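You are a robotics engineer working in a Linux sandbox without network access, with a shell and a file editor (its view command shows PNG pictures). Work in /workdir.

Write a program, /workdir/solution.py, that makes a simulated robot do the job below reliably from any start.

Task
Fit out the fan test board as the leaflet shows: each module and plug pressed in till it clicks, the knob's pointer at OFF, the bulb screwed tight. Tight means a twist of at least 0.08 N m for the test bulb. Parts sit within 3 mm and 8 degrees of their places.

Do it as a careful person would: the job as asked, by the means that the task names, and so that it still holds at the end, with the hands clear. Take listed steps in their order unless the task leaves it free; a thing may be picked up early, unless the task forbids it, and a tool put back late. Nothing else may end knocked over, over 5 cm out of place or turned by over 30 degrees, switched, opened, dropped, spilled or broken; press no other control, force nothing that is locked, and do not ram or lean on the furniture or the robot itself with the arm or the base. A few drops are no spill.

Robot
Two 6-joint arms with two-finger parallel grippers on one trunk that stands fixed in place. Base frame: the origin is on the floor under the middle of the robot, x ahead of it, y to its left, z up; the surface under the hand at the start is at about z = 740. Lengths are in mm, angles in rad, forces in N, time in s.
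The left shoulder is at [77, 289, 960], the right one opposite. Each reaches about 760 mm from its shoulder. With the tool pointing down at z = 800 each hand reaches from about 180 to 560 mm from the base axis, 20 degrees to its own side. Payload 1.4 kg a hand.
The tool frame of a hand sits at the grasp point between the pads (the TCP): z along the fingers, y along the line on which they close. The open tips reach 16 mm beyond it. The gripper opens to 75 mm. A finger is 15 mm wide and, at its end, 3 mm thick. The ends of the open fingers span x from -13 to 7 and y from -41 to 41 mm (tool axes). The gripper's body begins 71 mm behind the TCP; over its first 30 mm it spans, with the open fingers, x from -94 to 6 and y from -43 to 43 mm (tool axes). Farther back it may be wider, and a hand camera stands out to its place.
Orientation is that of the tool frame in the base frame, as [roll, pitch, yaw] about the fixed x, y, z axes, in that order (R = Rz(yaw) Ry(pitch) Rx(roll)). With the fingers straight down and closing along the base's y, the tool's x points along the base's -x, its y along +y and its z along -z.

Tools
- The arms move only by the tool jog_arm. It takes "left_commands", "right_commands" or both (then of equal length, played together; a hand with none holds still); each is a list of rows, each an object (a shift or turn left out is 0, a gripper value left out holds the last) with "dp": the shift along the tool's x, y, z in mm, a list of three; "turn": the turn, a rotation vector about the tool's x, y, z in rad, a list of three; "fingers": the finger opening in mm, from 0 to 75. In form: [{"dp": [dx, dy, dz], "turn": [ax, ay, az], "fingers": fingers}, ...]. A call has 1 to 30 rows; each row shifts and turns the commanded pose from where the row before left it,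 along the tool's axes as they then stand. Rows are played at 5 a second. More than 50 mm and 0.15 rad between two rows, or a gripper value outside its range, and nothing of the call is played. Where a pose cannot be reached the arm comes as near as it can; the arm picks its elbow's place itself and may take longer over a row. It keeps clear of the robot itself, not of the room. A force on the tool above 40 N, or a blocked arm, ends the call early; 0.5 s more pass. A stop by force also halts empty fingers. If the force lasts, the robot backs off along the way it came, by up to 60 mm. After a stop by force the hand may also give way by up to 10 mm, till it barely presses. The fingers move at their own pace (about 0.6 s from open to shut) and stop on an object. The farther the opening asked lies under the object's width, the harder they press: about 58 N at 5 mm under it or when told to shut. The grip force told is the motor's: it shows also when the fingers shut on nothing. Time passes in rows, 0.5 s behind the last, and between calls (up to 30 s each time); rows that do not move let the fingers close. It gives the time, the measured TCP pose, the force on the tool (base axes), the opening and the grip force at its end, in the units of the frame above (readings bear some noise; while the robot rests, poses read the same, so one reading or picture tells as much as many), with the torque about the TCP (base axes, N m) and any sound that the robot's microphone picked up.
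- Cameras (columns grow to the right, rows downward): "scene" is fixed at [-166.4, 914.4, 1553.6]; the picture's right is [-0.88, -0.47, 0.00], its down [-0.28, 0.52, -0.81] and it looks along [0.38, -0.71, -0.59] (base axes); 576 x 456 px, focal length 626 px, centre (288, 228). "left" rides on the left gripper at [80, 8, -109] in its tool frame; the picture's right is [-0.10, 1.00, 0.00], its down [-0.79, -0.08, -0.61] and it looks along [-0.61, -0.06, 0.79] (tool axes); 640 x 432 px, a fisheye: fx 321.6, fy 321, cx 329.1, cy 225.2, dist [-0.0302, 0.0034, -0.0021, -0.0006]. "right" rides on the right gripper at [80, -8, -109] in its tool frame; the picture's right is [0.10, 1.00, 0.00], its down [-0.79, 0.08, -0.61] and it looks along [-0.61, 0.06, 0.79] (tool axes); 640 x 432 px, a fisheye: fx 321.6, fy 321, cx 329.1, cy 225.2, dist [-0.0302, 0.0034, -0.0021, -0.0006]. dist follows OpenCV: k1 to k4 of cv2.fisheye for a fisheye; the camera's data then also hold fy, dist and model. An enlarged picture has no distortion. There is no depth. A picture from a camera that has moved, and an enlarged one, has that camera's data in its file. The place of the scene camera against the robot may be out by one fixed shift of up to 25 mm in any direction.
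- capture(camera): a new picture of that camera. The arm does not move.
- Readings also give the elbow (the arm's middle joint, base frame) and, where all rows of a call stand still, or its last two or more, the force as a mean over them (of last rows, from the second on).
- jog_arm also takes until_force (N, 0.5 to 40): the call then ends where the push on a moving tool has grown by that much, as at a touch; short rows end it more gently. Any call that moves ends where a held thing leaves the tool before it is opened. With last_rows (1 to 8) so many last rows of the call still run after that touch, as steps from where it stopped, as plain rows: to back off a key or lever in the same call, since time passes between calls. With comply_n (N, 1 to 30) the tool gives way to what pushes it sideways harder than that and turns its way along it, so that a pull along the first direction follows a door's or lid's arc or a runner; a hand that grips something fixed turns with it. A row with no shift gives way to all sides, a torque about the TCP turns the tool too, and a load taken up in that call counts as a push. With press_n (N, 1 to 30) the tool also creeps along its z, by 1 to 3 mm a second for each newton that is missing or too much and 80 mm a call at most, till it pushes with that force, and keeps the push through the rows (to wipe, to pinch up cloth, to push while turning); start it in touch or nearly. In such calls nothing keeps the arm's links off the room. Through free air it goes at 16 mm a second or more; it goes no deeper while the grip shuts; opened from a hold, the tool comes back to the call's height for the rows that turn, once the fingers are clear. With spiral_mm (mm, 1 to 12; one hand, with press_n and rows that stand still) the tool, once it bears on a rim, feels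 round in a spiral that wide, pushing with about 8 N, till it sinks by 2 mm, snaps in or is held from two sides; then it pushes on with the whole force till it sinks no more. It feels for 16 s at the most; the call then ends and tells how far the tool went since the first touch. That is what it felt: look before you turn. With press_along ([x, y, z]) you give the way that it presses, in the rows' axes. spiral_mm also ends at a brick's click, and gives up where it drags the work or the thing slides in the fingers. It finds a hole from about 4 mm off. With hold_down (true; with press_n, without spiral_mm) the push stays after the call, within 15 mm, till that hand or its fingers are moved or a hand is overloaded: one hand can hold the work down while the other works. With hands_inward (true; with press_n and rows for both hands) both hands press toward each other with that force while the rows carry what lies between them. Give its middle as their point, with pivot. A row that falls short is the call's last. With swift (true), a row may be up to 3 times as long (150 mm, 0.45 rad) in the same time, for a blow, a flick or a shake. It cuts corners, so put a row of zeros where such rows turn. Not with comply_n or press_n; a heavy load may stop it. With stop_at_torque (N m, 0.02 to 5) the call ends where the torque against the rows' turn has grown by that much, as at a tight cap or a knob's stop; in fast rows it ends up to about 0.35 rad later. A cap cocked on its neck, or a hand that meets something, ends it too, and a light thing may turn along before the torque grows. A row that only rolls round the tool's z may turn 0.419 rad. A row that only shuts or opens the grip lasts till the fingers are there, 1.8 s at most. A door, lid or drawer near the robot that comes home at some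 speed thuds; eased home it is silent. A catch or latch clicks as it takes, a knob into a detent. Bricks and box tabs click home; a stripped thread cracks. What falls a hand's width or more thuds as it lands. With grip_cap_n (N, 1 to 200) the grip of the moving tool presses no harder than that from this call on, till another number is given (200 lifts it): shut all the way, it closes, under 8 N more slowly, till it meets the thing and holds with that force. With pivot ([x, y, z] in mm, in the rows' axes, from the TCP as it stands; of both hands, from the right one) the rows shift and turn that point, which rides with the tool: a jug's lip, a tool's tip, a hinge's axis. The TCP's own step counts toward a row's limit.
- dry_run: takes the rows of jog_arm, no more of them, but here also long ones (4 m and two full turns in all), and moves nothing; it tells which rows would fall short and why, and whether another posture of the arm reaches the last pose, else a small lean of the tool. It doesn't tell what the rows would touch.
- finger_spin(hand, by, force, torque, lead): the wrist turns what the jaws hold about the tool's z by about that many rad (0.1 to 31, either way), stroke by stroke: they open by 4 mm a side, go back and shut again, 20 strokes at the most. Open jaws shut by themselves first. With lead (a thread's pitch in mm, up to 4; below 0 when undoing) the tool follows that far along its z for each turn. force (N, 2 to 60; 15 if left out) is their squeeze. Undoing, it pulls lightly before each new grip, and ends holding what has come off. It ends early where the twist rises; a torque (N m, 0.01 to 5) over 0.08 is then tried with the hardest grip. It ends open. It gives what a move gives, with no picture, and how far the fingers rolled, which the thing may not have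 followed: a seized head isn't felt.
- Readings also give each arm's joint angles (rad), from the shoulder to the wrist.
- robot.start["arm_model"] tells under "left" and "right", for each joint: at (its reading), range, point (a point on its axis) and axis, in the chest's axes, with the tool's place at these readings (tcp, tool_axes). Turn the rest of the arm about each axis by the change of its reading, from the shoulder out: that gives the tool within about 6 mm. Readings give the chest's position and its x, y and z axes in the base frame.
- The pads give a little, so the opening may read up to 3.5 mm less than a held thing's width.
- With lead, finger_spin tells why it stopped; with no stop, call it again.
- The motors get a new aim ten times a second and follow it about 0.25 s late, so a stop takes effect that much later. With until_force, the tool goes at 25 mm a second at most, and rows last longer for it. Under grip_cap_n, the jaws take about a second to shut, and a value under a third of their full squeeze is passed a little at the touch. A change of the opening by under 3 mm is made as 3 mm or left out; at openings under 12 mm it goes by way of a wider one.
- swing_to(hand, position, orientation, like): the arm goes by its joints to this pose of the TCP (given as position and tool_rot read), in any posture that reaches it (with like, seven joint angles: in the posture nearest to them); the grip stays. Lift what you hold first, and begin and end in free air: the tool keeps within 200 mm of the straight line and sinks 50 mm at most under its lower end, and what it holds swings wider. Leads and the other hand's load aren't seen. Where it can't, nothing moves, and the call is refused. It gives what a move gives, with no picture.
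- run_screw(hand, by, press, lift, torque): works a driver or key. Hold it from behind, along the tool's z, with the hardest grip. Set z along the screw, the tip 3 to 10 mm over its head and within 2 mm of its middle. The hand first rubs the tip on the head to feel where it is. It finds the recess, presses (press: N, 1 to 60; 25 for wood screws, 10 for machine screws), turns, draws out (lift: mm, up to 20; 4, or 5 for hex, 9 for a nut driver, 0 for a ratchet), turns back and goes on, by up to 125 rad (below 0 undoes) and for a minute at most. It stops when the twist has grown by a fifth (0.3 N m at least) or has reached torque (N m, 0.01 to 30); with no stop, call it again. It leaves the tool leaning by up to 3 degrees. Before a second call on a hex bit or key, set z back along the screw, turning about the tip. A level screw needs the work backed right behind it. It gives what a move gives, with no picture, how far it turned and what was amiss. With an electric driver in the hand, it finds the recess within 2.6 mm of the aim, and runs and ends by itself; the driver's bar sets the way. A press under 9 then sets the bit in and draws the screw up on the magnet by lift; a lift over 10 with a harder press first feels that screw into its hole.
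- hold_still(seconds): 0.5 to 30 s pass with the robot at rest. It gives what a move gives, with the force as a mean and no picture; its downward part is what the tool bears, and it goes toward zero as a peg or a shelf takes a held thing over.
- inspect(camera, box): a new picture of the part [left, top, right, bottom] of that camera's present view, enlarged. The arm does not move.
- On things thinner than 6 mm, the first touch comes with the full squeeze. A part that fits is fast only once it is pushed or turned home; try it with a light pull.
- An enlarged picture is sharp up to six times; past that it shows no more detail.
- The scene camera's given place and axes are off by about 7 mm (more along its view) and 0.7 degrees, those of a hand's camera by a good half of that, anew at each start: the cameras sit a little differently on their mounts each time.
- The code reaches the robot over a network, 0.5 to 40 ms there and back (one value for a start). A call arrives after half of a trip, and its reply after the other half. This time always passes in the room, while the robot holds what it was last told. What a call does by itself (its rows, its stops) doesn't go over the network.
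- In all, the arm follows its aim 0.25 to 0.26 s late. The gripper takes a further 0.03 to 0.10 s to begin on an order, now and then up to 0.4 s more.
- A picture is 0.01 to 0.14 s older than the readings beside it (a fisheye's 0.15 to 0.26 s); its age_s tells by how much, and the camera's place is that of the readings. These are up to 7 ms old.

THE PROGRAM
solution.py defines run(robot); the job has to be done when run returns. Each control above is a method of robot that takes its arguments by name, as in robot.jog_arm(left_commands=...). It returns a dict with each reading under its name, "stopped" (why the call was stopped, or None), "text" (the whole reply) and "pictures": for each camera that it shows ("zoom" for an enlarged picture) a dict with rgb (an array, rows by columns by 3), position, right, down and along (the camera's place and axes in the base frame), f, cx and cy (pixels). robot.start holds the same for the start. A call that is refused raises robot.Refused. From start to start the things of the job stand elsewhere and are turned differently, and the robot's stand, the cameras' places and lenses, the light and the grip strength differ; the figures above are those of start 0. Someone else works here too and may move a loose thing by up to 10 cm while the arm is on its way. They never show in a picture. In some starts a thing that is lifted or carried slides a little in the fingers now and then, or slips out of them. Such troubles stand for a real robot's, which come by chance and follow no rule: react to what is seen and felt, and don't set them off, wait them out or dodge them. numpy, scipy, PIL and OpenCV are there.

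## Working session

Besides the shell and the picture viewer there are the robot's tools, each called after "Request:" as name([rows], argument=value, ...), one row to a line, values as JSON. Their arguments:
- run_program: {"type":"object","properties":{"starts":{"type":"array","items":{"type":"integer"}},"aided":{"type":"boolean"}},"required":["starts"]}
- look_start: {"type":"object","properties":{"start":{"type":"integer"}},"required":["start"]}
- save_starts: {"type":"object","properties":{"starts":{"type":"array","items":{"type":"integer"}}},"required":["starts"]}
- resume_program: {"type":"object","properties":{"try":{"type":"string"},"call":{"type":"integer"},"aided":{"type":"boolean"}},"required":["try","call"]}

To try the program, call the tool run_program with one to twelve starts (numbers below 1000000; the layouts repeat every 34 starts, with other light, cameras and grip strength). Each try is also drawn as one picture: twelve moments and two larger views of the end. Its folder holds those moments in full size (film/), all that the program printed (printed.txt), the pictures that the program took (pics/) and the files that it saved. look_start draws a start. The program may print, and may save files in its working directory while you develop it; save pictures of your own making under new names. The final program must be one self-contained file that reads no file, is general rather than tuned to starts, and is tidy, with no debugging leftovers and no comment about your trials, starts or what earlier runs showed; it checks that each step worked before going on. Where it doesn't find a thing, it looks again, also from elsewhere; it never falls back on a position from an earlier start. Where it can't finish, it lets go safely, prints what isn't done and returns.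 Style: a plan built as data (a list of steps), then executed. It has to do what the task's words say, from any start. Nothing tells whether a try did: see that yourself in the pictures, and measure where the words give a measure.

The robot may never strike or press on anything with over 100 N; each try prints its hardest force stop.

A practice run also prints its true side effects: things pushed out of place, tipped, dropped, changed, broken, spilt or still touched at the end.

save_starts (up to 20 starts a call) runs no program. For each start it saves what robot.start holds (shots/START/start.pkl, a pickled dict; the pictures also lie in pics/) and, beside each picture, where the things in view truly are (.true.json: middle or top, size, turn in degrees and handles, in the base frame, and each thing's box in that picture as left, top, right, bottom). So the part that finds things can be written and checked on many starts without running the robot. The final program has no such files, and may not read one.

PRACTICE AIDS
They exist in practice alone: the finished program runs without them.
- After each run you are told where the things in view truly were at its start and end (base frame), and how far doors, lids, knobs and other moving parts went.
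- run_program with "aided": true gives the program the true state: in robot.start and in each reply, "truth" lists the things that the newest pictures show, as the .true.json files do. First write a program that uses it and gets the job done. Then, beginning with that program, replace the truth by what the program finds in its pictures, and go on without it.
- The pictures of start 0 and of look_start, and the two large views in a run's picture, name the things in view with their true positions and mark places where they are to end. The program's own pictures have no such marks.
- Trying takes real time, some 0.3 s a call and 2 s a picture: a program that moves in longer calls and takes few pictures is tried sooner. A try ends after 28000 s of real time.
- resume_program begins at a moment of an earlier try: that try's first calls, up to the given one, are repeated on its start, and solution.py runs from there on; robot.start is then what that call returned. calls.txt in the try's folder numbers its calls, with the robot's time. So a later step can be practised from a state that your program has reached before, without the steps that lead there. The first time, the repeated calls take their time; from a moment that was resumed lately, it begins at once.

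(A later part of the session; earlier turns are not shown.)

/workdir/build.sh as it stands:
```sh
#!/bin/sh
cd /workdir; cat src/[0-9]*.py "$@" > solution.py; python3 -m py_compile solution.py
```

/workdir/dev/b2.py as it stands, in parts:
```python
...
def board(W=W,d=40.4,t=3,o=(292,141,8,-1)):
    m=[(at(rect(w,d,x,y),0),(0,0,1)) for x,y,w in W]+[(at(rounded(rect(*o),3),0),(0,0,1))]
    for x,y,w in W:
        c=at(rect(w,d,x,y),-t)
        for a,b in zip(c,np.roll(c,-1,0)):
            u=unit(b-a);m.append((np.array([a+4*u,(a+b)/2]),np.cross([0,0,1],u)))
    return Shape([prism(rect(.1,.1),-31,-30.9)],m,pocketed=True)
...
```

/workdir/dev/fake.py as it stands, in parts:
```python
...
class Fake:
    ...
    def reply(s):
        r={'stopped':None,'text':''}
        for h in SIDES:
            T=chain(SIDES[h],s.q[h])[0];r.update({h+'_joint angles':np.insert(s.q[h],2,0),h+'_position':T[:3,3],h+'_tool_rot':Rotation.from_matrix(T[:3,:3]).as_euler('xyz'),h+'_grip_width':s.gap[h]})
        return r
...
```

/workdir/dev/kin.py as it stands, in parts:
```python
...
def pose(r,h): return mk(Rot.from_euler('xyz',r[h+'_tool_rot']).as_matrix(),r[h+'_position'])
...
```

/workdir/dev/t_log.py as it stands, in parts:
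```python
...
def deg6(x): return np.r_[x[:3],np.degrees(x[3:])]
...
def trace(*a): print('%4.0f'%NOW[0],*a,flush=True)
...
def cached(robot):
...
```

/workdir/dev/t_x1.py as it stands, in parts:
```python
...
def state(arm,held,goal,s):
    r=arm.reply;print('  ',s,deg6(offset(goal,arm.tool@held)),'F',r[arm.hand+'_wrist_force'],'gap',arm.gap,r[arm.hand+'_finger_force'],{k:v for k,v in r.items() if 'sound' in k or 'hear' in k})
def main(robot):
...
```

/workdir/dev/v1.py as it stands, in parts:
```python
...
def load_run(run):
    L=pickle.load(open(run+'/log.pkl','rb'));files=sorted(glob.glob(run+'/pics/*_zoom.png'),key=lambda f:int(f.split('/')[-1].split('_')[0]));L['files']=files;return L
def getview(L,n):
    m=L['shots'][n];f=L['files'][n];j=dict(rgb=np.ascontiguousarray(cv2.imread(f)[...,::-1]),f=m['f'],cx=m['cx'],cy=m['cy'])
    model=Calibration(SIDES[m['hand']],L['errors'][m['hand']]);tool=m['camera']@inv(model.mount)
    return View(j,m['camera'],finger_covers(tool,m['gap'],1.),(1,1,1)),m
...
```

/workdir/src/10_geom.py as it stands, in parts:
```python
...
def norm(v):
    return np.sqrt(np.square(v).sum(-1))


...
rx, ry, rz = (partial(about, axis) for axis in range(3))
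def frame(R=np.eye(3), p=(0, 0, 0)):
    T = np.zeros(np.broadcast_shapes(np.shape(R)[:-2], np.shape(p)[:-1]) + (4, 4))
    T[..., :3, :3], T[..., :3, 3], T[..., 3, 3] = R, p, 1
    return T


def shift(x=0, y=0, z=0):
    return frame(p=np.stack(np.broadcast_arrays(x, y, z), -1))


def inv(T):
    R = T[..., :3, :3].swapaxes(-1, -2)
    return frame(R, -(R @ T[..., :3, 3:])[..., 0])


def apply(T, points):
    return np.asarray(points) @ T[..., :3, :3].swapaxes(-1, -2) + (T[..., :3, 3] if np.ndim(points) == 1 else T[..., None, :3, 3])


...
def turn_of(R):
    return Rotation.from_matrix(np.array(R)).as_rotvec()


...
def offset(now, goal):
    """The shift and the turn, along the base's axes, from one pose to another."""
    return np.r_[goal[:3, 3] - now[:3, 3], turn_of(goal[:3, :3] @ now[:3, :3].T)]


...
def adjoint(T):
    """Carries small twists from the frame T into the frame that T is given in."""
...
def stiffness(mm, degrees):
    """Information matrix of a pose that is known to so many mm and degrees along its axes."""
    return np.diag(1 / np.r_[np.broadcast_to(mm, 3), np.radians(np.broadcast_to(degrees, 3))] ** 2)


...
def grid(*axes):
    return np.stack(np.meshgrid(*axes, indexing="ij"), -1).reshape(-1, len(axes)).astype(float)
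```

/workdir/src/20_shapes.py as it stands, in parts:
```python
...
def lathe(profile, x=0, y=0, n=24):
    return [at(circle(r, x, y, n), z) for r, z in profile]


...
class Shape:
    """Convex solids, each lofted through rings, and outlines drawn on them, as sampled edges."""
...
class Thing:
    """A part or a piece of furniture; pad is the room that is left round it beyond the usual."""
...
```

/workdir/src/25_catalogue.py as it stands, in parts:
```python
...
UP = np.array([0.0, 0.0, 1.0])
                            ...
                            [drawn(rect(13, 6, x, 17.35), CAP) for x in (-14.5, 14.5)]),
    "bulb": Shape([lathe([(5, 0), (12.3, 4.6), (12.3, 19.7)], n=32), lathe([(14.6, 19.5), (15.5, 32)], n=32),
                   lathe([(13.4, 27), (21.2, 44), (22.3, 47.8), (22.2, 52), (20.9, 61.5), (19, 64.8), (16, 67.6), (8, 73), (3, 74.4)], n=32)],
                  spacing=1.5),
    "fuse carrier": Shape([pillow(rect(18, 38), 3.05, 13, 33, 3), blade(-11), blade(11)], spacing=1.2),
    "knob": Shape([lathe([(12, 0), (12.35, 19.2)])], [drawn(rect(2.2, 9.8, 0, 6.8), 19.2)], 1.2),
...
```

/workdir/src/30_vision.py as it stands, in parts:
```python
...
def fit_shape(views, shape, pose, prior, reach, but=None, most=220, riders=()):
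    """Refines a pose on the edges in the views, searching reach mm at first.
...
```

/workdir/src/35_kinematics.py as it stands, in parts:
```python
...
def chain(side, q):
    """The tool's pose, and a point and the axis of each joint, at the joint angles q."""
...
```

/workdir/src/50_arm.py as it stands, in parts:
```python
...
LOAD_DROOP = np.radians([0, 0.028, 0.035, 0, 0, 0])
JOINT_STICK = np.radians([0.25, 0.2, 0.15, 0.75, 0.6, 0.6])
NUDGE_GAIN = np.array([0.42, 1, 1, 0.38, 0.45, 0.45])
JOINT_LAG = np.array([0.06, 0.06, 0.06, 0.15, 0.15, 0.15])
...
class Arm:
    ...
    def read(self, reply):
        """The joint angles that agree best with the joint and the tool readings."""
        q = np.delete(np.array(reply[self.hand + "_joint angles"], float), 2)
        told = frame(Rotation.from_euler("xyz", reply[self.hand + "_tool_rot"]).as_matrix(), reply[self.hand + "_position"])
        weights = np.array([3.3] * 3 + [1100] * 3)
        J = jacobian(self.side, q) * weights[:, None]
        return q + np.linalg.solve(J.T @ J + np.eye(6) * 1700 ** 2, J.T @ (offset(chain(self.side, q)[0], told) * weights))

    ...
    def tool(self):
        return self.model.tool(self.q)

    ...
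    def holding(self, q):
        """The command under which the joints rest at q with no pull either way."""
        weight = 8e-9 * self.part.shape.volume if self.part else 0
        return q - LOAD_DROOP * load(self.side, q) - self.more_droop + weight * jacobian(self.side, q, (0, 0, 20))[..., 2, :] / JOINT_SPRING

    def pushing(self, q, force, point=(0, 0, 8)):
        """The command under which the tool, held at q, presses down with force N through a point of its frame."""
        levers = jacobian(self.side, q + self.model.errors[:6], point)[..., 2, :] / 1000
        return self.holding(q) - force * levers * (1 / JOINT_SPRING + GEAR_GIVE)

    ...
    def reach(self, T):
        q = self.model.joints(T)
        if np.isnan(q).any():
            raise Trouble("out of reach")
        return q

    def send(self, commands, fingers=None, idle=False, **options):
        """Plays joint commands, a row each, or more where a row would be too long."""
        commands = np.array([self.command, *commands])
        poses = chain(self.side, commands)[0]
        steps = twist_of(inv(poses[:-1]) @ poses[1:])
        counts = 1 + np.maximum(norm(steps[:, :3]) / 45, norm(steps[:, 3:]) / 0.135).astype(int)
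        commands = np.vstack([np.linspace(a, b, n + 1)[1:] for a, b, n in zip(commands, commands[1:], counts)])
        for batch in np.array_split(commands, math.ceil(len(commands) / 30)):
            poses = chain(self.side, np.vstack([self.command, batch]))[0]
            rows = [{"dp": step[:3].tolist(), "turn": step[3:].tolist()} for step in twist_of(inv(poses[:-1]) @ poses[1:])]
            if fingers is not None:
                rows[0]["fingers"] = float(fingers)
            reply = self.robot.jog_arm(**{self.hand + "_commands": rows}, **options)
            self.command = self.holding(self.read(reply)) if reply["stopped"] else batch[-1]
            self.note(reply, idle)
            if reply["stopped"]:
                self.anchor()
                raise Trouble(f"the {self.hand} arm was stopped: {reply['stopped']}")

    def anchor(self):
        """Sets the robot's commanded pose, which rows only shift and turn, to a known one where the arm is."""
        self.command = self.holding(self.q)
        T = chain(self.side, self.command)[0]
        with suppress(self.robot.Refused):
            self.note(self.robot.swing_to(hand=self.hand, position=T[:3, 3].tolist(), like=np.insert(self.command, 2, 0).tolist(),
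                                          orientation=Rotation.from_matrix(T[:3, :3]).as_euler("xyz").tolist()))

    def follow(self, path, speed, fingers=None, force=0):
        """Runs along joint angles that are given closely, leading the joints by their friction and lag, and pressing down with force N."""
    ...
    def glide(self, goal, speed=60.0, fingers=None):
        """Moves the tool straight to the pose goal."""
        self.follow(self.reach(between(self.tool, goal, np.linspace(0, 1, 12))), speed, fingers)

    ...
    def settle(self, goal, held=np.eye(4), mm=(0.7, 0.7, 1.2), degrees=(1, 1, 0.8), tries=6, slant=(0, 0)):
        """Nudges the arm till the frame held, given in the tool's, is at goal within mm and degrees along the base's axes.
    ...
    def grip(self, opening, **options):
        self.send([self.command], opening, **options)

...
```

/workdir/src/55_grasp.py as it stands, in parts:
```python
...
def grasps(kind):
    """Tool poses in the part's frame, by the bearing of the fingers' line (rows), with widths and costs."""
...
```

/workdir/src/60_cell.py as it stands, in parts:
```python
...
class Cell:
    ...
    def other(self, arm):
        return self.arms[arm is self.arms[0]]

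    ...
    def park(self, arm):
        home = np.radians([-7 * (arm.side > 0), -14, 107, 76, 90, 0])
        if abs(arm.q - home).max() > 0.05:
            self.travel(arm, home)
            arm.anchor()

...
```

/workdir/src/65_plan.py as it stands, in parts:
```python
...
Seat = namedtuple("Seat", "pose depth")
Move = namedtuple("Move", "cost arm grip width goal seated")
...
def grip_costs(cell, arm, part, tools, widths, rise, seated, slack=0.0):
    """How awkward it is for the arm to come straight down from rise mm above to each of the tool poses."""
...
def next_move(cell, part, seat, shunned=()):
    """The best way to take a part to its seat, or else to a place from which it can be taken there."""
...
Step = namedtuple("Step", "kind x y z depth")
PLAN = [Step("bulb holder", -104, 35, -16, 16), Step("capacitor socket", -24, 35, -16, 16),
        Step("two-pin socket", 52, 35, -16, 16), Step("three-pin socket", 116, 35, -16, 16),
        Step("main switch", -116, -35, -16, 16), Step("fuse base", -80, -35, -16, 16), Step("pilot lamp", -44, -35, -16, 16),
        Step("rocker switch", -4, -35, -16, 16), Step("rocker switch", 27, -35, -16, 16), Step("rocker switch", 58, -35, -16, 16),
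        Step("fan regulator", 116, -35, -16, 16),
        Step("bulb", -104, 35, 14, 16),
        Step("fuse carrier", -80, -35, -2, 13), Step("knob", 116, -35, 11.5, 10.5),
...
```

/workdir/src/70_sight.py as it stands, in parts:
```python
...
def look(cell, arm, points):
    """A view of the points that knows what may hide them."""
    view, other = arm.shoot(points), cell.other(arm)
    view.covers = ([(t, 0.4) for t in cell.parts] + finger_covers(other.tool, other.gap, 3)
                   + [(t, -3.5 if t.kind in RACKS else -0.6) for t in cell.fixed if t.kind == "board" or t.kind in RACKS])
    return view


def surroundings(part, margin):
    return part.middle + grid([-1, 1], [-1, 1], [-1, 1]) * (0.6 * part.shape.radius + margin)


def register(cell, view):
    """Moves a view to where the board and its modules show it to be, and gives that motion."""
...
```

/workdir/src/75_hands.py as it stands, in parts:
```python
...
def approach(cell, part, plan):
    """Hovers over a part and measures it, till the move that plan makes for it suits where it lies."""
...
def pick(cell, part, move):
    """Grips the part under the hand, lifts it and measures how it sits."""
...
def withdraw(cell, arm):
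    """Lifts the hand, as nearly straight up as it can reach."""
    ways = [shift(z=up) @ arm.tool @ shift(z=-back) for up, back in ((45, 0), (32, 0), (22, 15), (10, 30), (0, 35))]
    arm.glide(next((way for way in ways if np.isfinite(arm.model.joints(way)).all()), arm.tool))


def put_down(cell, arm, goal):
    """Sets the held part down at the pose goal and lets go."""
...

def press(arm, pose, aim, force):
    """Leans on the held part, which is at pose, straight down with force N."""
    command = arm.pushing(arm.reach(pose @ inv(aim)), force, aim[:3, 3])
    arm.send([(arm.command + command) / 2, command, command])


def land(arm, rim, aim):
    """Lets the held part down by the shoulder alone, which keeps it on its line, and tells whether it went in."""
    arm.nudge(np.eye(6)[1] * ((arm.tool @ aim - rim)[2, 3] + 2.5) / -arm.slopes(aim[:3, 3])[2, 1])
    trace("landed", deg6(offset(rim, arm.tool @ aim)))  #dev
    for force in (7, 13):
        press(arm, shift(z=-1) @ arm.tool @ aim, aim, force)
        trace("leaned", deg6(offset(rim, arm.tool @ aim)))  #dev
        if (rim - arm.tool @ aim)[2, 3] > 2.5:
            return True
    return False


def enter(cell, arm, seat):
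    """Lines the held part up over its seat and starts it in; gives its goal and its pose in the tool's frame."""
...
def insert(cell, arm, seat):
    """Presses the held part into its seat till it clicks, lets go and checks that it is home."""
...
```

View /workdir/tmp/m.png

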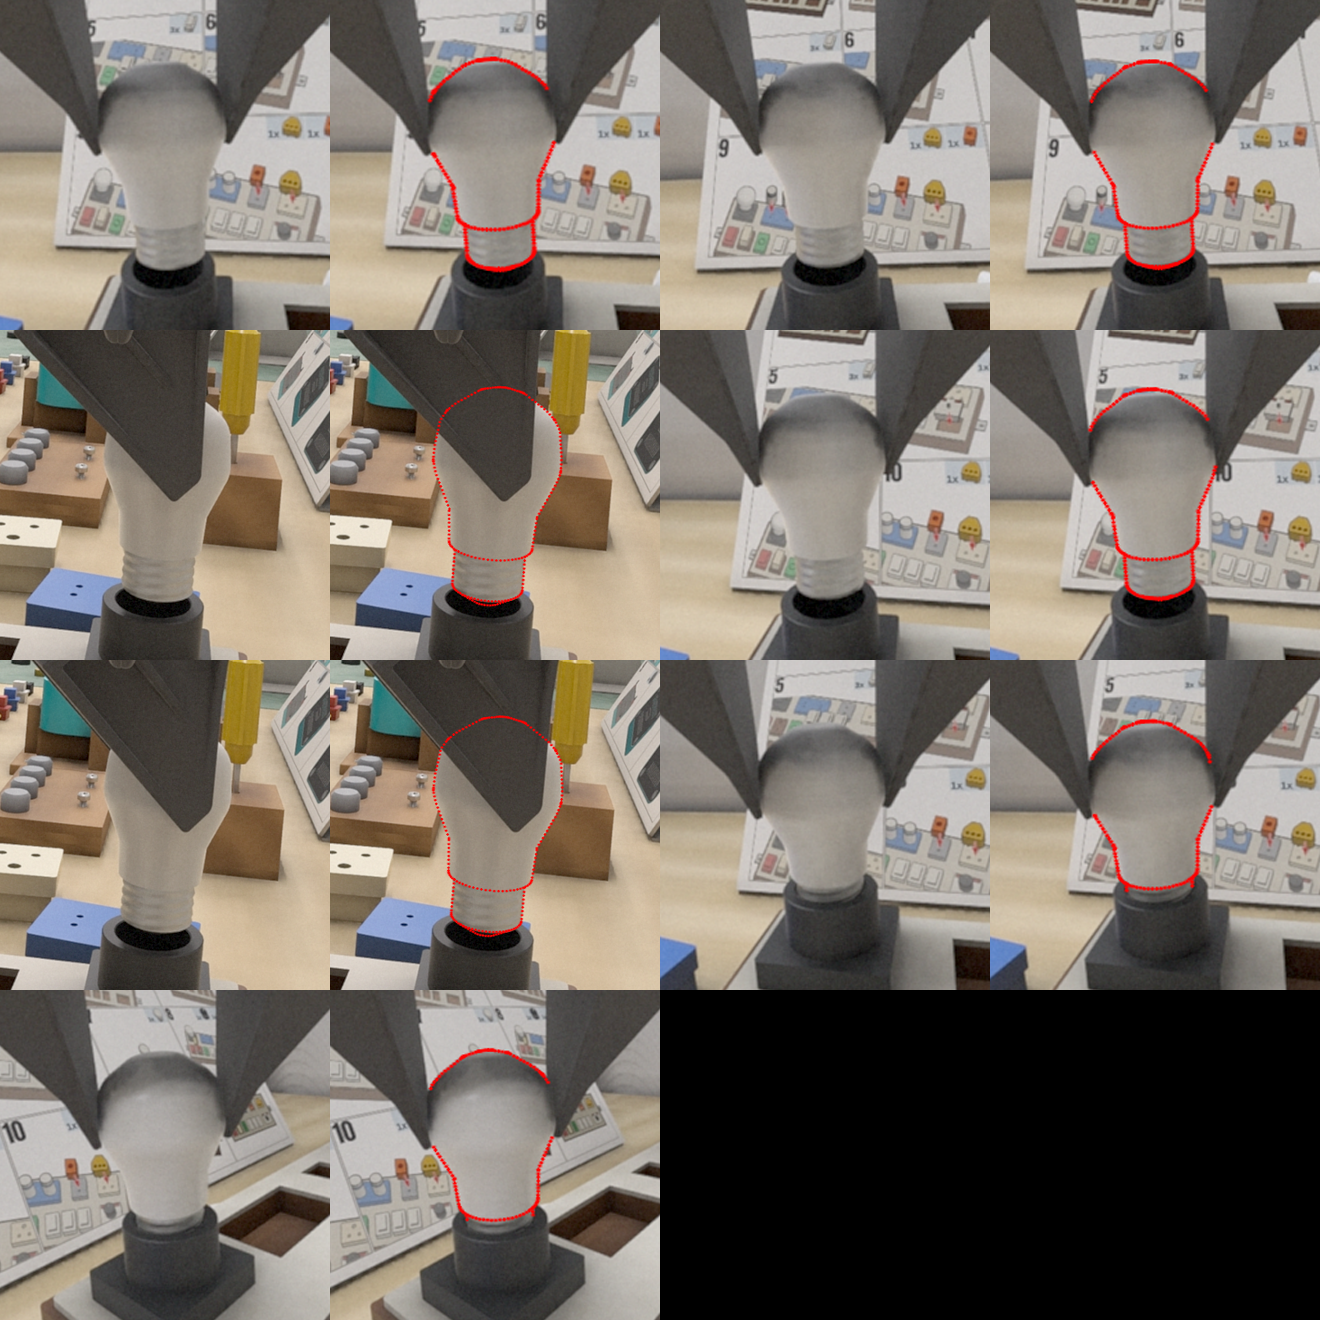

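```bash
cd /workdir && cat > dev/w4.py <<'EOF'
from dev.v1 import *
L=load_run('runs/016_start0');S=L['shots'];sets=[]
for n,m in enumerate(S[:-1]):
    if m['time']>95 and S[n+1]['time']-m['time']<1 and S[n+1]['hand']!=m['hand']:
        things=[Thing(*p) for p in m['parts']];part=[p for p in things if p.kind=='bulb'][0];vs=[getview(L,k)[0] for k in(n,n+1)]
        for v,o in zip(vs,vs[::-1]): v.covers=[(p,.4) for p in things if p is not part]+[(t,3) for t,_ in o.hand]
        sets.append([vs,fit_shape(vs,part.shape,part.pose,stiffness(6,8),4).pose])
sets=sets[::2]
P=np.array([12.3,4.6,14.6,19.5,15.45,31,21.2,44,22.3,47.8,20.9,61.5,16,67.6,8,73])
def mk(P):
    a=P;k=(a[6]-a[4])/(a[7]-a[5])
    return Shape([lathe([(5,0),(a[0],a[1]),(a[0],a[3]+.2)],n=32),lathe([(a[2],a[3]),(a[4],a[5]+.5)],n=32),
       lathe([(a[4]-4*k,a[5]-4),(a[6],a[7]),(a[8],a[9]),(a[8]-.1,a[9]+4),(a[10],a[11]),((a[10]+a[12])/2+.55,(a[11]+a[13])/2+.25),(a[12],a[13]),(a[14],a[15]),(3,a[15]+1.4)],n=32)],spacing=1.5)
def sc(P):
    sh=mk(P);return np.mean([fit_shape(vs,sh,T,stiffness(6,8),1.2,most=260).score for vs,T in sets])
best=sc(P);print(best)
for s in (1.007,1.014,1.02):
    print(s,sc(P*s))
for step in (.4,.3,.15):
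  for k in range(len(P)):
    if k==3: continue
    for sg in (1,-1):
        ok=0
        while True:
            Q=P.copy();Q[k]+=sg*step*(1+k%2);v=sc(Q)
            if v>best+5e-4: P,best,ok=Q,v,1
            else: break
        if ok: break
  print('%.3f'%best,P)
  for s in sets: s[1]=fit_shape(s[0],mk(P),s[1],stiffness(6,8),1.2).pose
sh=mk(P);seat=L['board']@shift(-104,35,0)
for vs,T in sets:
    print((inv(seat)@T)[:3,3],np.degrees((inv(seat)@T)[:2,2]),[(round(f.score,2),(inv(seat)@f.pose)[:3,3]-(inv(seat)@T)[:3,3]) for f in [fit_shape([v],sh,T,stiffness(6,8),2) for v in vs]])
EOF
time python3 -m dev.w4
```

```text
0.6269052372284767
1.007 0.6305548930009092
1.014 0.6041223988906681
1.02 0.5679079570045265
0.690 [12.7   4.6  14.6  19.5  15.05 31.   21.2  44.   22.3  48.6  21.3  61.5  16.4  67.6   8.   71.4 ]
0.707 [12.7   4.6  14.6  19.5  15.05 31.   21.2  44.   22.3  48.6  21.3  61.5  16.4  67.6  10.4  71.4 ]
0.708 [12.7   4.6  14.6  19.5  15.05 31.   21.05 44.   22.3  48.6  21.3  61.5  16.25 67.6  10.4  71.4 ]
[ 0.62 -2.87 32.61] [0.15 3.56] [(0.75, array([ 0.16, -0.22, -0.03])), (0.68, array([-0.45,  0.05,  0.35]))]
[ 0.42  1.29 31.11] [ 0.42 -0.15] [(0.75, array([0.06, 0.06, 0.13])), (0.69, array([-0.01,  0.01,  0.29]))]
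[-0.82  2.75 33.26] [-0.13 -0.34] [(0.71, array([0.07, 0.32, 0.07])), (0.7, array([-0.73, -0.01,  0.02]))]
[ 1.58  0.66 32.29] [-0.23  0.05] [(0.73, array([ 0.06, -0.06,  0.13])), (0.66, array([-0.23, -0.01,  0.21]))]
[ 1.33  0.9  31.24] [-0.18  0.39] [(0.74, array([ 0.08,  0.23, -0.02])), (0.69, array([-0.34, -0.02,  0.19]))]
[ 0.86  1.4  30.98] [ 0.07 -0.07] [(0.74, array([ 0.07,  0.24, -0.04])), (0.7, array([ 0.02, -0.04,  0.37]))]
[ 0.69  0.85 31.85] [0.13 0.24] [(0.74, array([ 0.12,  0.39, -0.05])), (0.69, array([-0.16, -0.02,  0.36]))]
real	0m15.534s
user	0m15.359s
sys	0m0.163s
```

```bash
cd /workdir && python3 - <<'EOF'
p='src/25_catalogue.py';s=open(p).read()
a=s.index('    "bulb": Shape(');b=s.index('    "fuse carrier": Shape(')
s=s[:a]+'''    "bulb": Shape([lathe([(5, 0), (12.7, 4.6), (12.7, 19.7)], n=32), lathe([(14.6, 19.5), (15.05, 31.5)], n=32),
                   lathe([(13.2, 27), (21.05, 44), (22.3, 48.6), (22.2, 52.6), (21.3, 61.5), (19.3, 64.8), (16.25, 67.6),
                          (10.4, 71.4), (3, 73)], n=32)], spacing=1.5),
'''+s[b:]
open(p,'w').write(s)
p='src/65_plan.py';s=open(p).read()
s=s.replace('Step("bulb", -104, 35, 14, 16)','Step("bulb", -104, 35, 11, 14)');open(p,'w').write(s)
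p='src/50_arm.py';s=open(p).read()
s=s.replace('JOINT_STICK = np.radians([0.25, 0.2, 0.15, 0.75, 0.6, 0.6])\nNUDGE_GAIN = np.array([0.42, 1, 1, 0.38, 0.45, 0.45])','JOINT_STICK = np.radians([0.3, 0.2, 0.15, 0.8, 0.6, 0.6])\nNUDGE_GAIN = np.array([0.65, 1, 1, 0.52, 0.48, 0.5])')
open(p,'w').write(s)
p='src/75_hands.py';s=open(p).read()
a=s.index('def press(');b=s.index('def land(')
s=s[:a]+'''def press(arm, pose, aim, force):
    """Leans on the held part, which is at pose, straight down with force N.

    The robot takes a command that leads the hand by much for a blocked arm, so what lies beyond comes as a short thrust.
    """
    q = arm.reach(pose @ inv(aim))
    rest, full = arm.holding(q), arm.pushing(q, force, aim[:3, 3])
    lead = norm(np.subtract(*apply(chain(arm.side, np.array([rest, full]))[0], [-44, 0, -80])))
    steady = rest + (full - rest) * min(1, 92 / (lead + 1))
    arm.send([(arm.command + steady) / 2, steady, steady])
    if lead > 100 and not arm.heard:
        with suppress(Trouble):
            arm.send([full, full, steady], swift=True)
        trace("thrust", lead, arm.reply["stopped"], arm.heard)  #dev


'''+s[b:]
open(p,'w').write(s)
p='src/50_arm.py';s=open(p).read()
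s=s.replace("counts = 1 + np.maximum(norm(steps[:, :3]) / 45, norm(steps[:, 3:]) / 0.135).astype(int)","counts = 1 + (np.maximum(norm(steps[:, :3]) / 45, norm(steps[:, 3:]) / 0.135) / (3 if options.get(\"swift\") else 1)).astype(int)")
open(p,'w').write(s)
EOF
cat > dev/t_x5.py <<'EOF'


def stroke(arm,axis,angle,force,drop=0,speed=50):
    T=arm.tool;path=shift(*axis)@frame(rz(np.linspace(0,angle,12)),np.outer(np.linspace(0,-drop,12),UP))@shift(*-axis)@T
    arm.follow(arm.reach(path),speed,force=force)
    return deg6(offset(path[-1],arm.tool))
def where(cell,arm,part,seat,tag):
    view=look(cell,arm,surroundings(part,40));m=register(cell,view);h=min((part.pose-seat.pose)[2,3],8)
    base=shift(z=h)@seat.pose@shift(z=10)
    A=adjoint(shift(z=-10))
    f=max((fit_shape([view],part.shape,base@frame(rx(a)@ry(b))@shift(z=-10),A.T@stiffness((.6,.6,3),(6,6,1))@A,4,but=part) for a,b in grid([-.12,0,.12],[-.12,0,.12])),key=lambda f:f.score)
    P=inv(seat.pose)@f.pose;trace(tag,'%.2f'%f.score,'foot',P[:3,3].round(2),'tilt',np.degrees(P[:2,2]).round(1))
    part.pose=f.pose;return inv(m)@f.pose,apply(inv(m),seat.pose[:3,3])*[1,1,0]
def bulb(cell,seat):
    part=[p for p in cell.parts if p.kind=='bulb'][0];arm=cell.arms[0]
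    tools,widths,costs=grasps('bulb');widths=np.where(np.isfinite(costs),widths,np.inf)
    best=None
    for a in cell.arms:
        d=grip_costs(cell,a,part,seat.pose@tools,widths,seat.depth+22,True)+costs
        sweep=np.max([np.roll(d,k,0) for k in range(6)],0);pk=grip_costs(cell,a,part,part.pose@tools,widths,45,False)
        tot=sweep.min(0)+pk.min(0);j=tot.argmin();trace(a.hand,'sweep',sweep.min(),'tot',tot.min())
        if best is None or tot[j]<best[0]: best=(tot[j],a,pk[:,j].argmin(),sweep[:,j].argmin(),j)
    c,arm,i,k,j=best;goal=seat.pose@frame(rz((k-i)*np.pi/12))
    move=approach(cell,part,lambda p:Move(c,arm,tools[i,j],widths[i,j],goal,True))
    pick(cell,part,move);trace('grip force',arm.reply[arm.hand+'_finger_force'],arm.gap)
    global seat_for
    old=seat_for;start=seat.pose@tools[k,j]
    def seat_for(cell,arm,seat):
        goals=seat.pose@frame(rz(np.arange(72)*np.pi/36));return goals[np.argmin(norm(turn_of((goals@inv(arm.held))[:,:3,:3]@start[:3,:3].T)))]
    try: goal,aim=enter(cell,arm,seat)
    finally: seat_for=old
    cell.park(cell.other(arm))
    for f in (7,7):
        press(arm,shift(z=-3)@arm.tool@aim,aim,f);trace('down',deg6(offset(goal,arm.tool@aim)),arm.heard)
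    arm.send([arm.holding(arm.q)]*2);arm.part=None;arm.heard.clear();arm.grip(30,grip_cap_n=15)
    for n in range(20):
        P,axis=where(cell,arm,part,seat,'gripped');heart=apply(P,[0,0,50.5])
        if norm((heart-axis)[:2])>.8:
            T=shift(*(axis-heart)[:2])@arm.tool
            if norm((heart-axis)[:2])>3: arm.glide(T,30)
            arm.settle(T,mm=(.5,.5,3),degrees=(2.5,2.5,4),tries=4);P,axis=where(cell,arm,part,seat,'centred')
        off=stroke(arm,axis,-1.3,5,.7);r=arm.reply
        trace('stroke',n,off,'grip',r[arm.hand+'_finger_force'],arm.gap,arm.heard)
        where(cell,arm,part,seat,'turned')
        arm.grip(60);stroke(arm,axis,1.3,0,0,90)
        P,axis=where(cell,arm,part,seat,'free');T=shift(*(apply(P,[0,0,50.5])-apply(seat.pose,[0,0,50.5])))@start
        arm.settle(T,mm=(1,1,1.5),degrees=(2,2,5),tries=3)
        arm.grip(30,grip_cap_n=15 if n<8 else 6)
    arm.grip(56,grip_cap_n=200);cell.fitted.append(part);withdraw(cell,arm)
def main(robot):
    cell=cached(robot)
    for a in cell.arms: a.anchor()
    for n in ((0,11) if os.getcwd().endswith('0') else (3,17,1,14)):
        step=PLAN[n]
        seat=Seat(cell.board@shift(step.x,step.y,step.z),step.depth);trace('=====',n,step.kind)
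        if n==11: bulb(cell,seat);continue
        try:
            for hop in range(4):
                part=min((p for p in cell.parts if p.kind==step.kind and p not in cell.fitted),key=lambda p:norm(p.middle-[380,-200,750]))
                move=approach(cell,part,lambda p:next_move(cell,p,seat));pick(cell,part,move)
                if move.seated: insert(cell,move.arm,seat);break
                put_down(cell,move.arm,move.goal)
        except Trouble as e:
            trace('TROUBLE',e)
            for a in cell.arms:
                if a.part:
                    withdraw(cell,a)
                    try: put_down(cell,a,a.source)
                    except Trouble as e: trace('TROUBLE',e);return
            if n<11: return
    for a in cell.arms: cell.park(a)
    trace('done',len(cell.fitted))
EOF
./build.sh dev/t_log.py dev/t_x5.py && python3 -c "import solution"
```

```text
(no output)
```

Request:
run_program(starts=[0,8])

```text
start 0: the program ran to its end; ended at 596 s after 302 calls; force stops 0; side effects: none; picture: runs/020_start0/film.png
truly, at the start (base frame, mm): bulb holder middle [396.0, 208.0, 763.0], turned 97.0 degrees; capacitor socket middle [493.0, 232.0, 753.0], turned -9.0 degrees; two-pin socket middle [273.0, -26.0, 753.0], turned 34.0 degrees; three-pin socket middle [431.0, 306.0, 753.0], turned -176.0 degrees; main switch middle [283.0, -263.0, 755.0], turned 77.0 degrees; fuse base middle [336.0, 344.0, 753.0], turned 127.0 degrees; pilot lamp middle [325.0, -97.0, 756.0], turned 121.0 degrees; rocker switch middle [257.0, 113.0, 755.0], turned -120.0 degrees; rocker switch middle [338.0, -16.0, 755.0], turned -3.0 degrees; rocker switch middle [488.0, -434.0, 755.0], turned -154.0 degrees; fan regulator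 middle [331.0, 275.0, 759.0], turned 83.0 degrees; test bulb middle [576.0, -79.0, 776.0], turned 157.0 degrees; fuse carrier middle [373.0, 53.0, 749.0], turned 16.0 degrees; regulator knob middle [384.0, -45.0, 749.0], turned 88.0 degrees; test capacitor middle [566.0, 36.0, 752.0], turned -28.0 degrees; test capacitor middle [416.0, -320.0, 766.0], turned 1.0 degrees
truly, at the end (base frame, mm): bulb holder middle [511.0, 132.0, 787.0], turned 89.0 degrees; capacitor socket middle [493.0, 232.0, 753.0], turned -9.0 degrees; two-pin socket middle [273.0, -26.0, 753.0], turned 34.0 degrees; three-pin socket middle [431.0, 306.0, 753.0], turned -176.0 degrees; main switch middle [283.0, -263.0, 755.0], turned 77.0 degrees; fuse base middle [336.0, 344.0, 753.0], turned 127.0 degrees; pilot lamp middle [325.0, -97.0, 756.0], turned 121.0 degrees; rocker switch middle [257.0, 113.0, 755.0], turned -120.0 degrees; rocker switch middle [338.0, -16.0, 755.0], turned -3.0 degrees; rocker switch middle [488.0, -434.0, 755.0], turned -154.0 degrees; fan regulator middle [331.0, 275.0, 759.0], turned 83.0 degrees; test bulb middle [511.0, 132.0, 828.0], turned -157.0 degrees; fuse carrier middle [373.0, 53.0, 749.0], turned 16.0 degrees; regulator knob middle [384.0, -45.0, 749.0], turned 88.0 degrees; test capacitor middle [566.0, 36.0, 752.0], turned -28.0 degrees; test capacitor middle [416.0, -320.0, 766.0], turned 1.0 degrees
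1  4.75 -8.42  0.8   1.8   1.  ] grip 6.2 43.4 ['snap', 'pop', 'snap']
 461 reg 0.80 [-0.51 -0.33  0.05 -0.01  0.07 -0.12]
 461 turned 0.75 foot [-0.07  0.08 -0.29] tilt [-0.  -0.2]
 468 reg 0.87 [-0.56 -0.07 -0.37  0.05  0.01  0.02]
 468 free 0.81 foot [ 0.13 -0.21 -0.53] tilt [-0.3  0.9]
 474 reg 0.87 [-0.41  0.07 -0.25 -0.06  0.03  0.04]
 474 gripped 0.73 foot [-0.05 -0.24 -0.42] tilt [0.1 0.4]
 485 stroke 15 [-3.27  5.36 -8.75  0.75  1.6   0.92] grip 6.2 43.4 ['snap', 'pop', 'snap', 'pop']
 485 reg 0.79 [-0.63 -0.17  0.12  0.07  0.1  -0.09]
 485 turned 0.75 foot [-0.14 -0.03 -0.18] tilt [-0.1 -0.1]
 492 reg 0.88 [-0.36  0.13 -0.3   0.01  0.04  0.01]
 492 free 0.82 foot [ 0.21 -0.03 -0.41] tilt [-0.3  0.4]
 496 reg 0.88 [-0.43 -0.12 -0.53 -0.03  0.03  0.04]
 496 gripped 0.73 foot [-0.17 -0.27 -0.5 ] tilt [0.1 0.6]
 507 stroke 16 [-4.11  4.87 -9.97  1.17  2.01  0.81] grip 5.9 43.4 ['snap', 'pop', 'snap', 'pop', 'snap']
 507 reg 0.79 [-0.31  0.18  0.27  0.01  0.02 -0.05]
 507 turned 0.76 foot [-0.1  -0.01 -0.2 ] tilt [-0.1 -0.1]
 514 reg 0.89 [-0.41  0.12 -0.21 -0.03  0.05  0.02]
 514 free 0.84 foot [ 0.23 -0.21 -0.48] tilt [-0.4  0.9]
 519 reg 0.87 [-0.53 -0.04 -0.12 -0.05  0.03  0.03]
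 519 gripped 0.75 foot [-0.16 -0.23 -0.41] tilt [0.2 0.3]
 530 stroke 17 [ -3.69   6.12 -10.19   0.97   2.16   0.79] grip 5.1 43.4 ['snap', 'pop', 'snap', 'pop', 'snap']
 530 reg 0.78 [-0.44 -0.79  0.33  0.06  0.05 -0.2 ]
 530 turned 0.73 foot [-0.07  0.23 -0.1 ] tilt [-0.3 -0.7]
 537 reg 0.88 [-0.42  0.04 -0.34 -0.02  0.05  0.03]
 537 free 0.82 foot [ 0.21 -0.03 -0.4 ] tilt [-0.3  0.4]
 542 reg 0.87 [-0.65 -0.54 -0.39 -0.06  0.03 -0.08]
 542 gripped 0.72 foot [-0.06 -0.32 -0.48] tilt [0.  0.8]
 553 stroke 18 [-3.34  3.83 -9.43  0.51  1.79  0.54] grip 5.4 43.4 ['snap', 'pop', 'snap', 'pop', 'snap']
 553 reg 0.78 [-0.49 -0.07  0.6   0.09  0.03 -0.06]
 553 turned 0.75 foot [-0.04  0.04 -0.17] tilt [-0.3 -0.2]
 560 reg 0.87 [-0.64  0.05 -0.11 -0.02  0.02 -0.05]
 560 free 0.79 foot [ 0.02  0.17 -0.42] tilt [-0.1 -0. ]
 564 reg 0.87 [-0.66 -0.35 -0.19 -0.03  0.03 -0.04]
 564 gripped 0.74 foot [-0.01 -0.06 -0.48] tilt [-0.1  0.3]
 575 stroke 19 [-3.18  3.7  -8.77  0.64  1.83  0.75] grip 5.5 43.4 ['snap', 'pop', 'snap', 'pop', 'snap']
 575 reg 0.78 [-0.44 -0.26  0.43  0.    0.06 -0.09]
 575 turned 0.74 foot [-0.04  0.08 -0.12] tilt [-0.4 -0.3]
 582 reg 0.88 [-0.53  0.24 -0.1  -0.04  0.07  0.01]
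 582 free 0.79 foot [ 0.06  0.17 -0.38] tilt [-0.1 -0.1]
 596 done 2
cpu 16.236612064

start 8: the program ran to its end; ended at 210 s after 153 calls; force stops 0; side effects: none; picture: runs/020_start8/film.png
truly, at the start (base frame, mm): bulb holder middle [456.0, 224.0, 763.0], turned 103.0 degrees; capacitor socket middle [357.0, 203.0, 753.0], turned -102.0 degrees; two-pin socket middle [277.0, -361.0, 753.0], turned 97.0 degrees; three-pin socket middle [286.0, 327.0, 753.0], turned -37.0 degrees; main switch middle [372.0, 90.0, 755.0], turned -26.0 degrees; fuse base middle [558.0, 245.0, 753.0], turned 1.0 degrees; pilot lamp middle [253.0, -69.0, 756.0], turned -62.0 degrees; rocker switch middle [281.0, 36.0, 755.0], turned -87.0 degrees; rocker switch middle [343.0, -125.0, 755.0], turned 53.0 degrees; rocker switch middle [363.0, 18.0, 755.0], turned -167.0 degrees; fan regulator middle [361.0, 300.0, 759.0], turned -8.0 degrees; test bulb middle [517.0, -287.0, 782.0], turned -87.0 degrees; fuse carrier middle [579.0, 65.0, 749.0], turned -169.0 degrees; regulator knob middle [298.0, -15.0, 749.0], turned 157.0 degrees; test capacitor middle [372.0, -329.0, 752.0], turned -165.0 degrees; test capacitor middle [534.0, -349.0, 752.0], turned 118.0 degrees
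truly, at the end (base frame, mm): bulb holder middle [456.0, 224.0, 763.0], turned 103.0 degrees; capacitor socket middle [511.0, 52.0, 778.0], turned -90.0 degrees; two-pin socket middle [277.0, -361.0, 753.0], turned 97.0 degrees; three-pin socket middle [511.0, -88.0, 778.0], turned -90.0 degrees; main switch middle [372.0, 90.0, 755.0], turned -26.0 degrees; fuse base middle [558.0, 245.0, 753.0], turned 1.0 degrees; pilot lamp middle [253.0, -69.0, 756.0], turned -62.0 degrees; rocker switch middle [281.0, 36.0, 755.0], turned -87.0 degrees; rocker switch middle [343.0, -125.0, 755.0], turned 53.0 degrees; rocker switch middle [363.0, 18.0, 755.0], turned -167.0 degrees; fan regulator middle [361.0, 300.0, 759.0], turned -8.0 degrees; test bulb middle [517.0, -287.0, 782.0], turned -87.0 degrees; fuse carrier middle [579.0, 65.0, 749.0], turned -169.0 degrees; regulator knob middle [298.0, -15.0, 749.0], turned 157.0 degrees; test capacitor middle [269.0, 132.0, 752.0], turned -30.0 degrees; test capacitor middle [534.0, -349.0, 752.0], turned 118.0 degrees
74 -0.05 -0.15  0.04]
 106 seen [-0.69 -0.94 15.86  0.22  0.1  -0.16]
 112 settled 3.5 [ 1.39  0.53  1.21  0.56 -0.2  -0.1 ]
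 112 reg 0.78 [-0.7  -0.3  -0.06 -0.04 -0.01 -0.03]
 112 held 0.68 shown 0.75 [-0.1   0.01  0.09 -0.02 -0.09  0.19]
 112 seen [ 1.1   0.66  1.    0.58 -0.27 -0.26]
 116 settled 2.2 [-0.46 -0.14  0.65  0.41  0.05 -0.27]
 116 reg 0.78 [-0.57 -0.09  0.02 -0.   -0.08 -0.01]
 116 held 0.70 shown 0.76 [ 0.11 -0.06 -0.13  0.14  0.    0.24]
 116 seen [-0.34  0.13  0.98  0.42 -0.02 -0.52]
 118 settled 0.9 [ 0.64  0.09  1.19  0.27 -0.22  0.1 ]
 119 landed [ 0.08 -0.31 -0.96 -0.06  0.43  0.09]
 120 leaned [ 0.14  1.1  -0.57  0.07  0.27  0.22]
 121 leaned [ 0.5   0.71 -6.17  0.1   0.39 -0.1 ]
 124 F 12 [ 0.49  0.48  5.89  0.34  0.11 -0.5 ] [1.5, 1.5, 11.7] []
 126 F 19 [-0.98  1.06  0.08  0.15  0.46 -0.38] [0.7, -0.6, 17.0] ['snap']
 127 reg 0.80 [-0.01 -0.87 -0.01  0.07 -0.06 -0.16]
 127 in seat 0.76 shown 0.57 [ 0.1  -0.02  0.41  0.09  0.43  0.  ]
 130 ===== 1 capacitor socket
 130 capacitor socket left cost 0.8 12@-92 > 14@-89 True
 140 locate 0.93 shown 1.00 [-2.87 -3.63  0.93 -2.83  2.68 -0.16]
 144 at grip [ 0.37 -0.19  0.58  0.03 -0.06 -0.19] 60.7 44.0
 146 held 0.89 shown 0.82 [-0.24  0.51 -0.17  0.07  0.11 -0.03]
 152 reg 0.79 [-1.7   0.34 -2.6   0.34  0.24 -0.09]
 152 held 0.83 shown 0.83 [-0.04  0.17  0.2  -0.12  0.18 -0.1 ]
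 152 seen [ 0.04 -0.3  19.68 -0.   -0.94 -0.01]
 158 settled 3.1 [-1.25  0.74 -1.14 -0.12  0.45  0.09]
 158 reg 0.78 [-0.09 -0.63 -0.27  0.07  0.04 -0.08]
 158 held 0.85 shown 0.83 [ 0.14  0.   -0.13 -0.04  0.08  0.01]
 158 seen [ 0.75 -0.57  1.75 -0.31  0.21  0.1 ]
 158 settled 0.9 [ 0.75 -0.57  1.75 -0.31  0.21  0.1 ]
 160 landed [-0.28  0.2  -7.51  0.22  1.19  0.12]
 161 leaned [-0.63 -1.24 -9.01  0.17  1.2  -0.03]
 164 F 12 [-0.18 -1.59  1.05 -0.47 -0.04 -0.08] [5.4, -2.7, 11.4] []
 165 F 19 [ 0.07 -1.75  0.41 -0.45 -0.18 -0.11] [3.2, -2.0, 16.8] ['snap']
 166 reg 0.83 [ 0.06  0.6  -0.35  0.18  0.13  0.06]
 166 in seat 0.90 shown 0.67 [ 0.06 -0.09 -0.25  0.19  0.08 -0.04]
 170 ===== 14 capacitor
 170 capacitor right cost 5.6 15@-25 > 16@39 False
 182 locate 0.73 shown 1.00 [-0.73  1.6  -2.44  0.91 -3.19  0.11]
 188 at grip [ 0.69 -0.55 -0.35 -0.2  -0.14 -0.01] 40.1 24.0
 191 held 0.82 shown 0.73 [-0.98 -0.42 -2.   -3.56  3.42  0.89]
 198 held 0.78 shown 0.75 [-0.36  0.05  0.64 -0.71 -0.12  0.28]
 202 put [ 0.73 -0.82 -1.59  0.33 -0.22  0.06]
 205 TROUBLE no way to take the capacitor
 210 done 3
cpu 9.40556205
```

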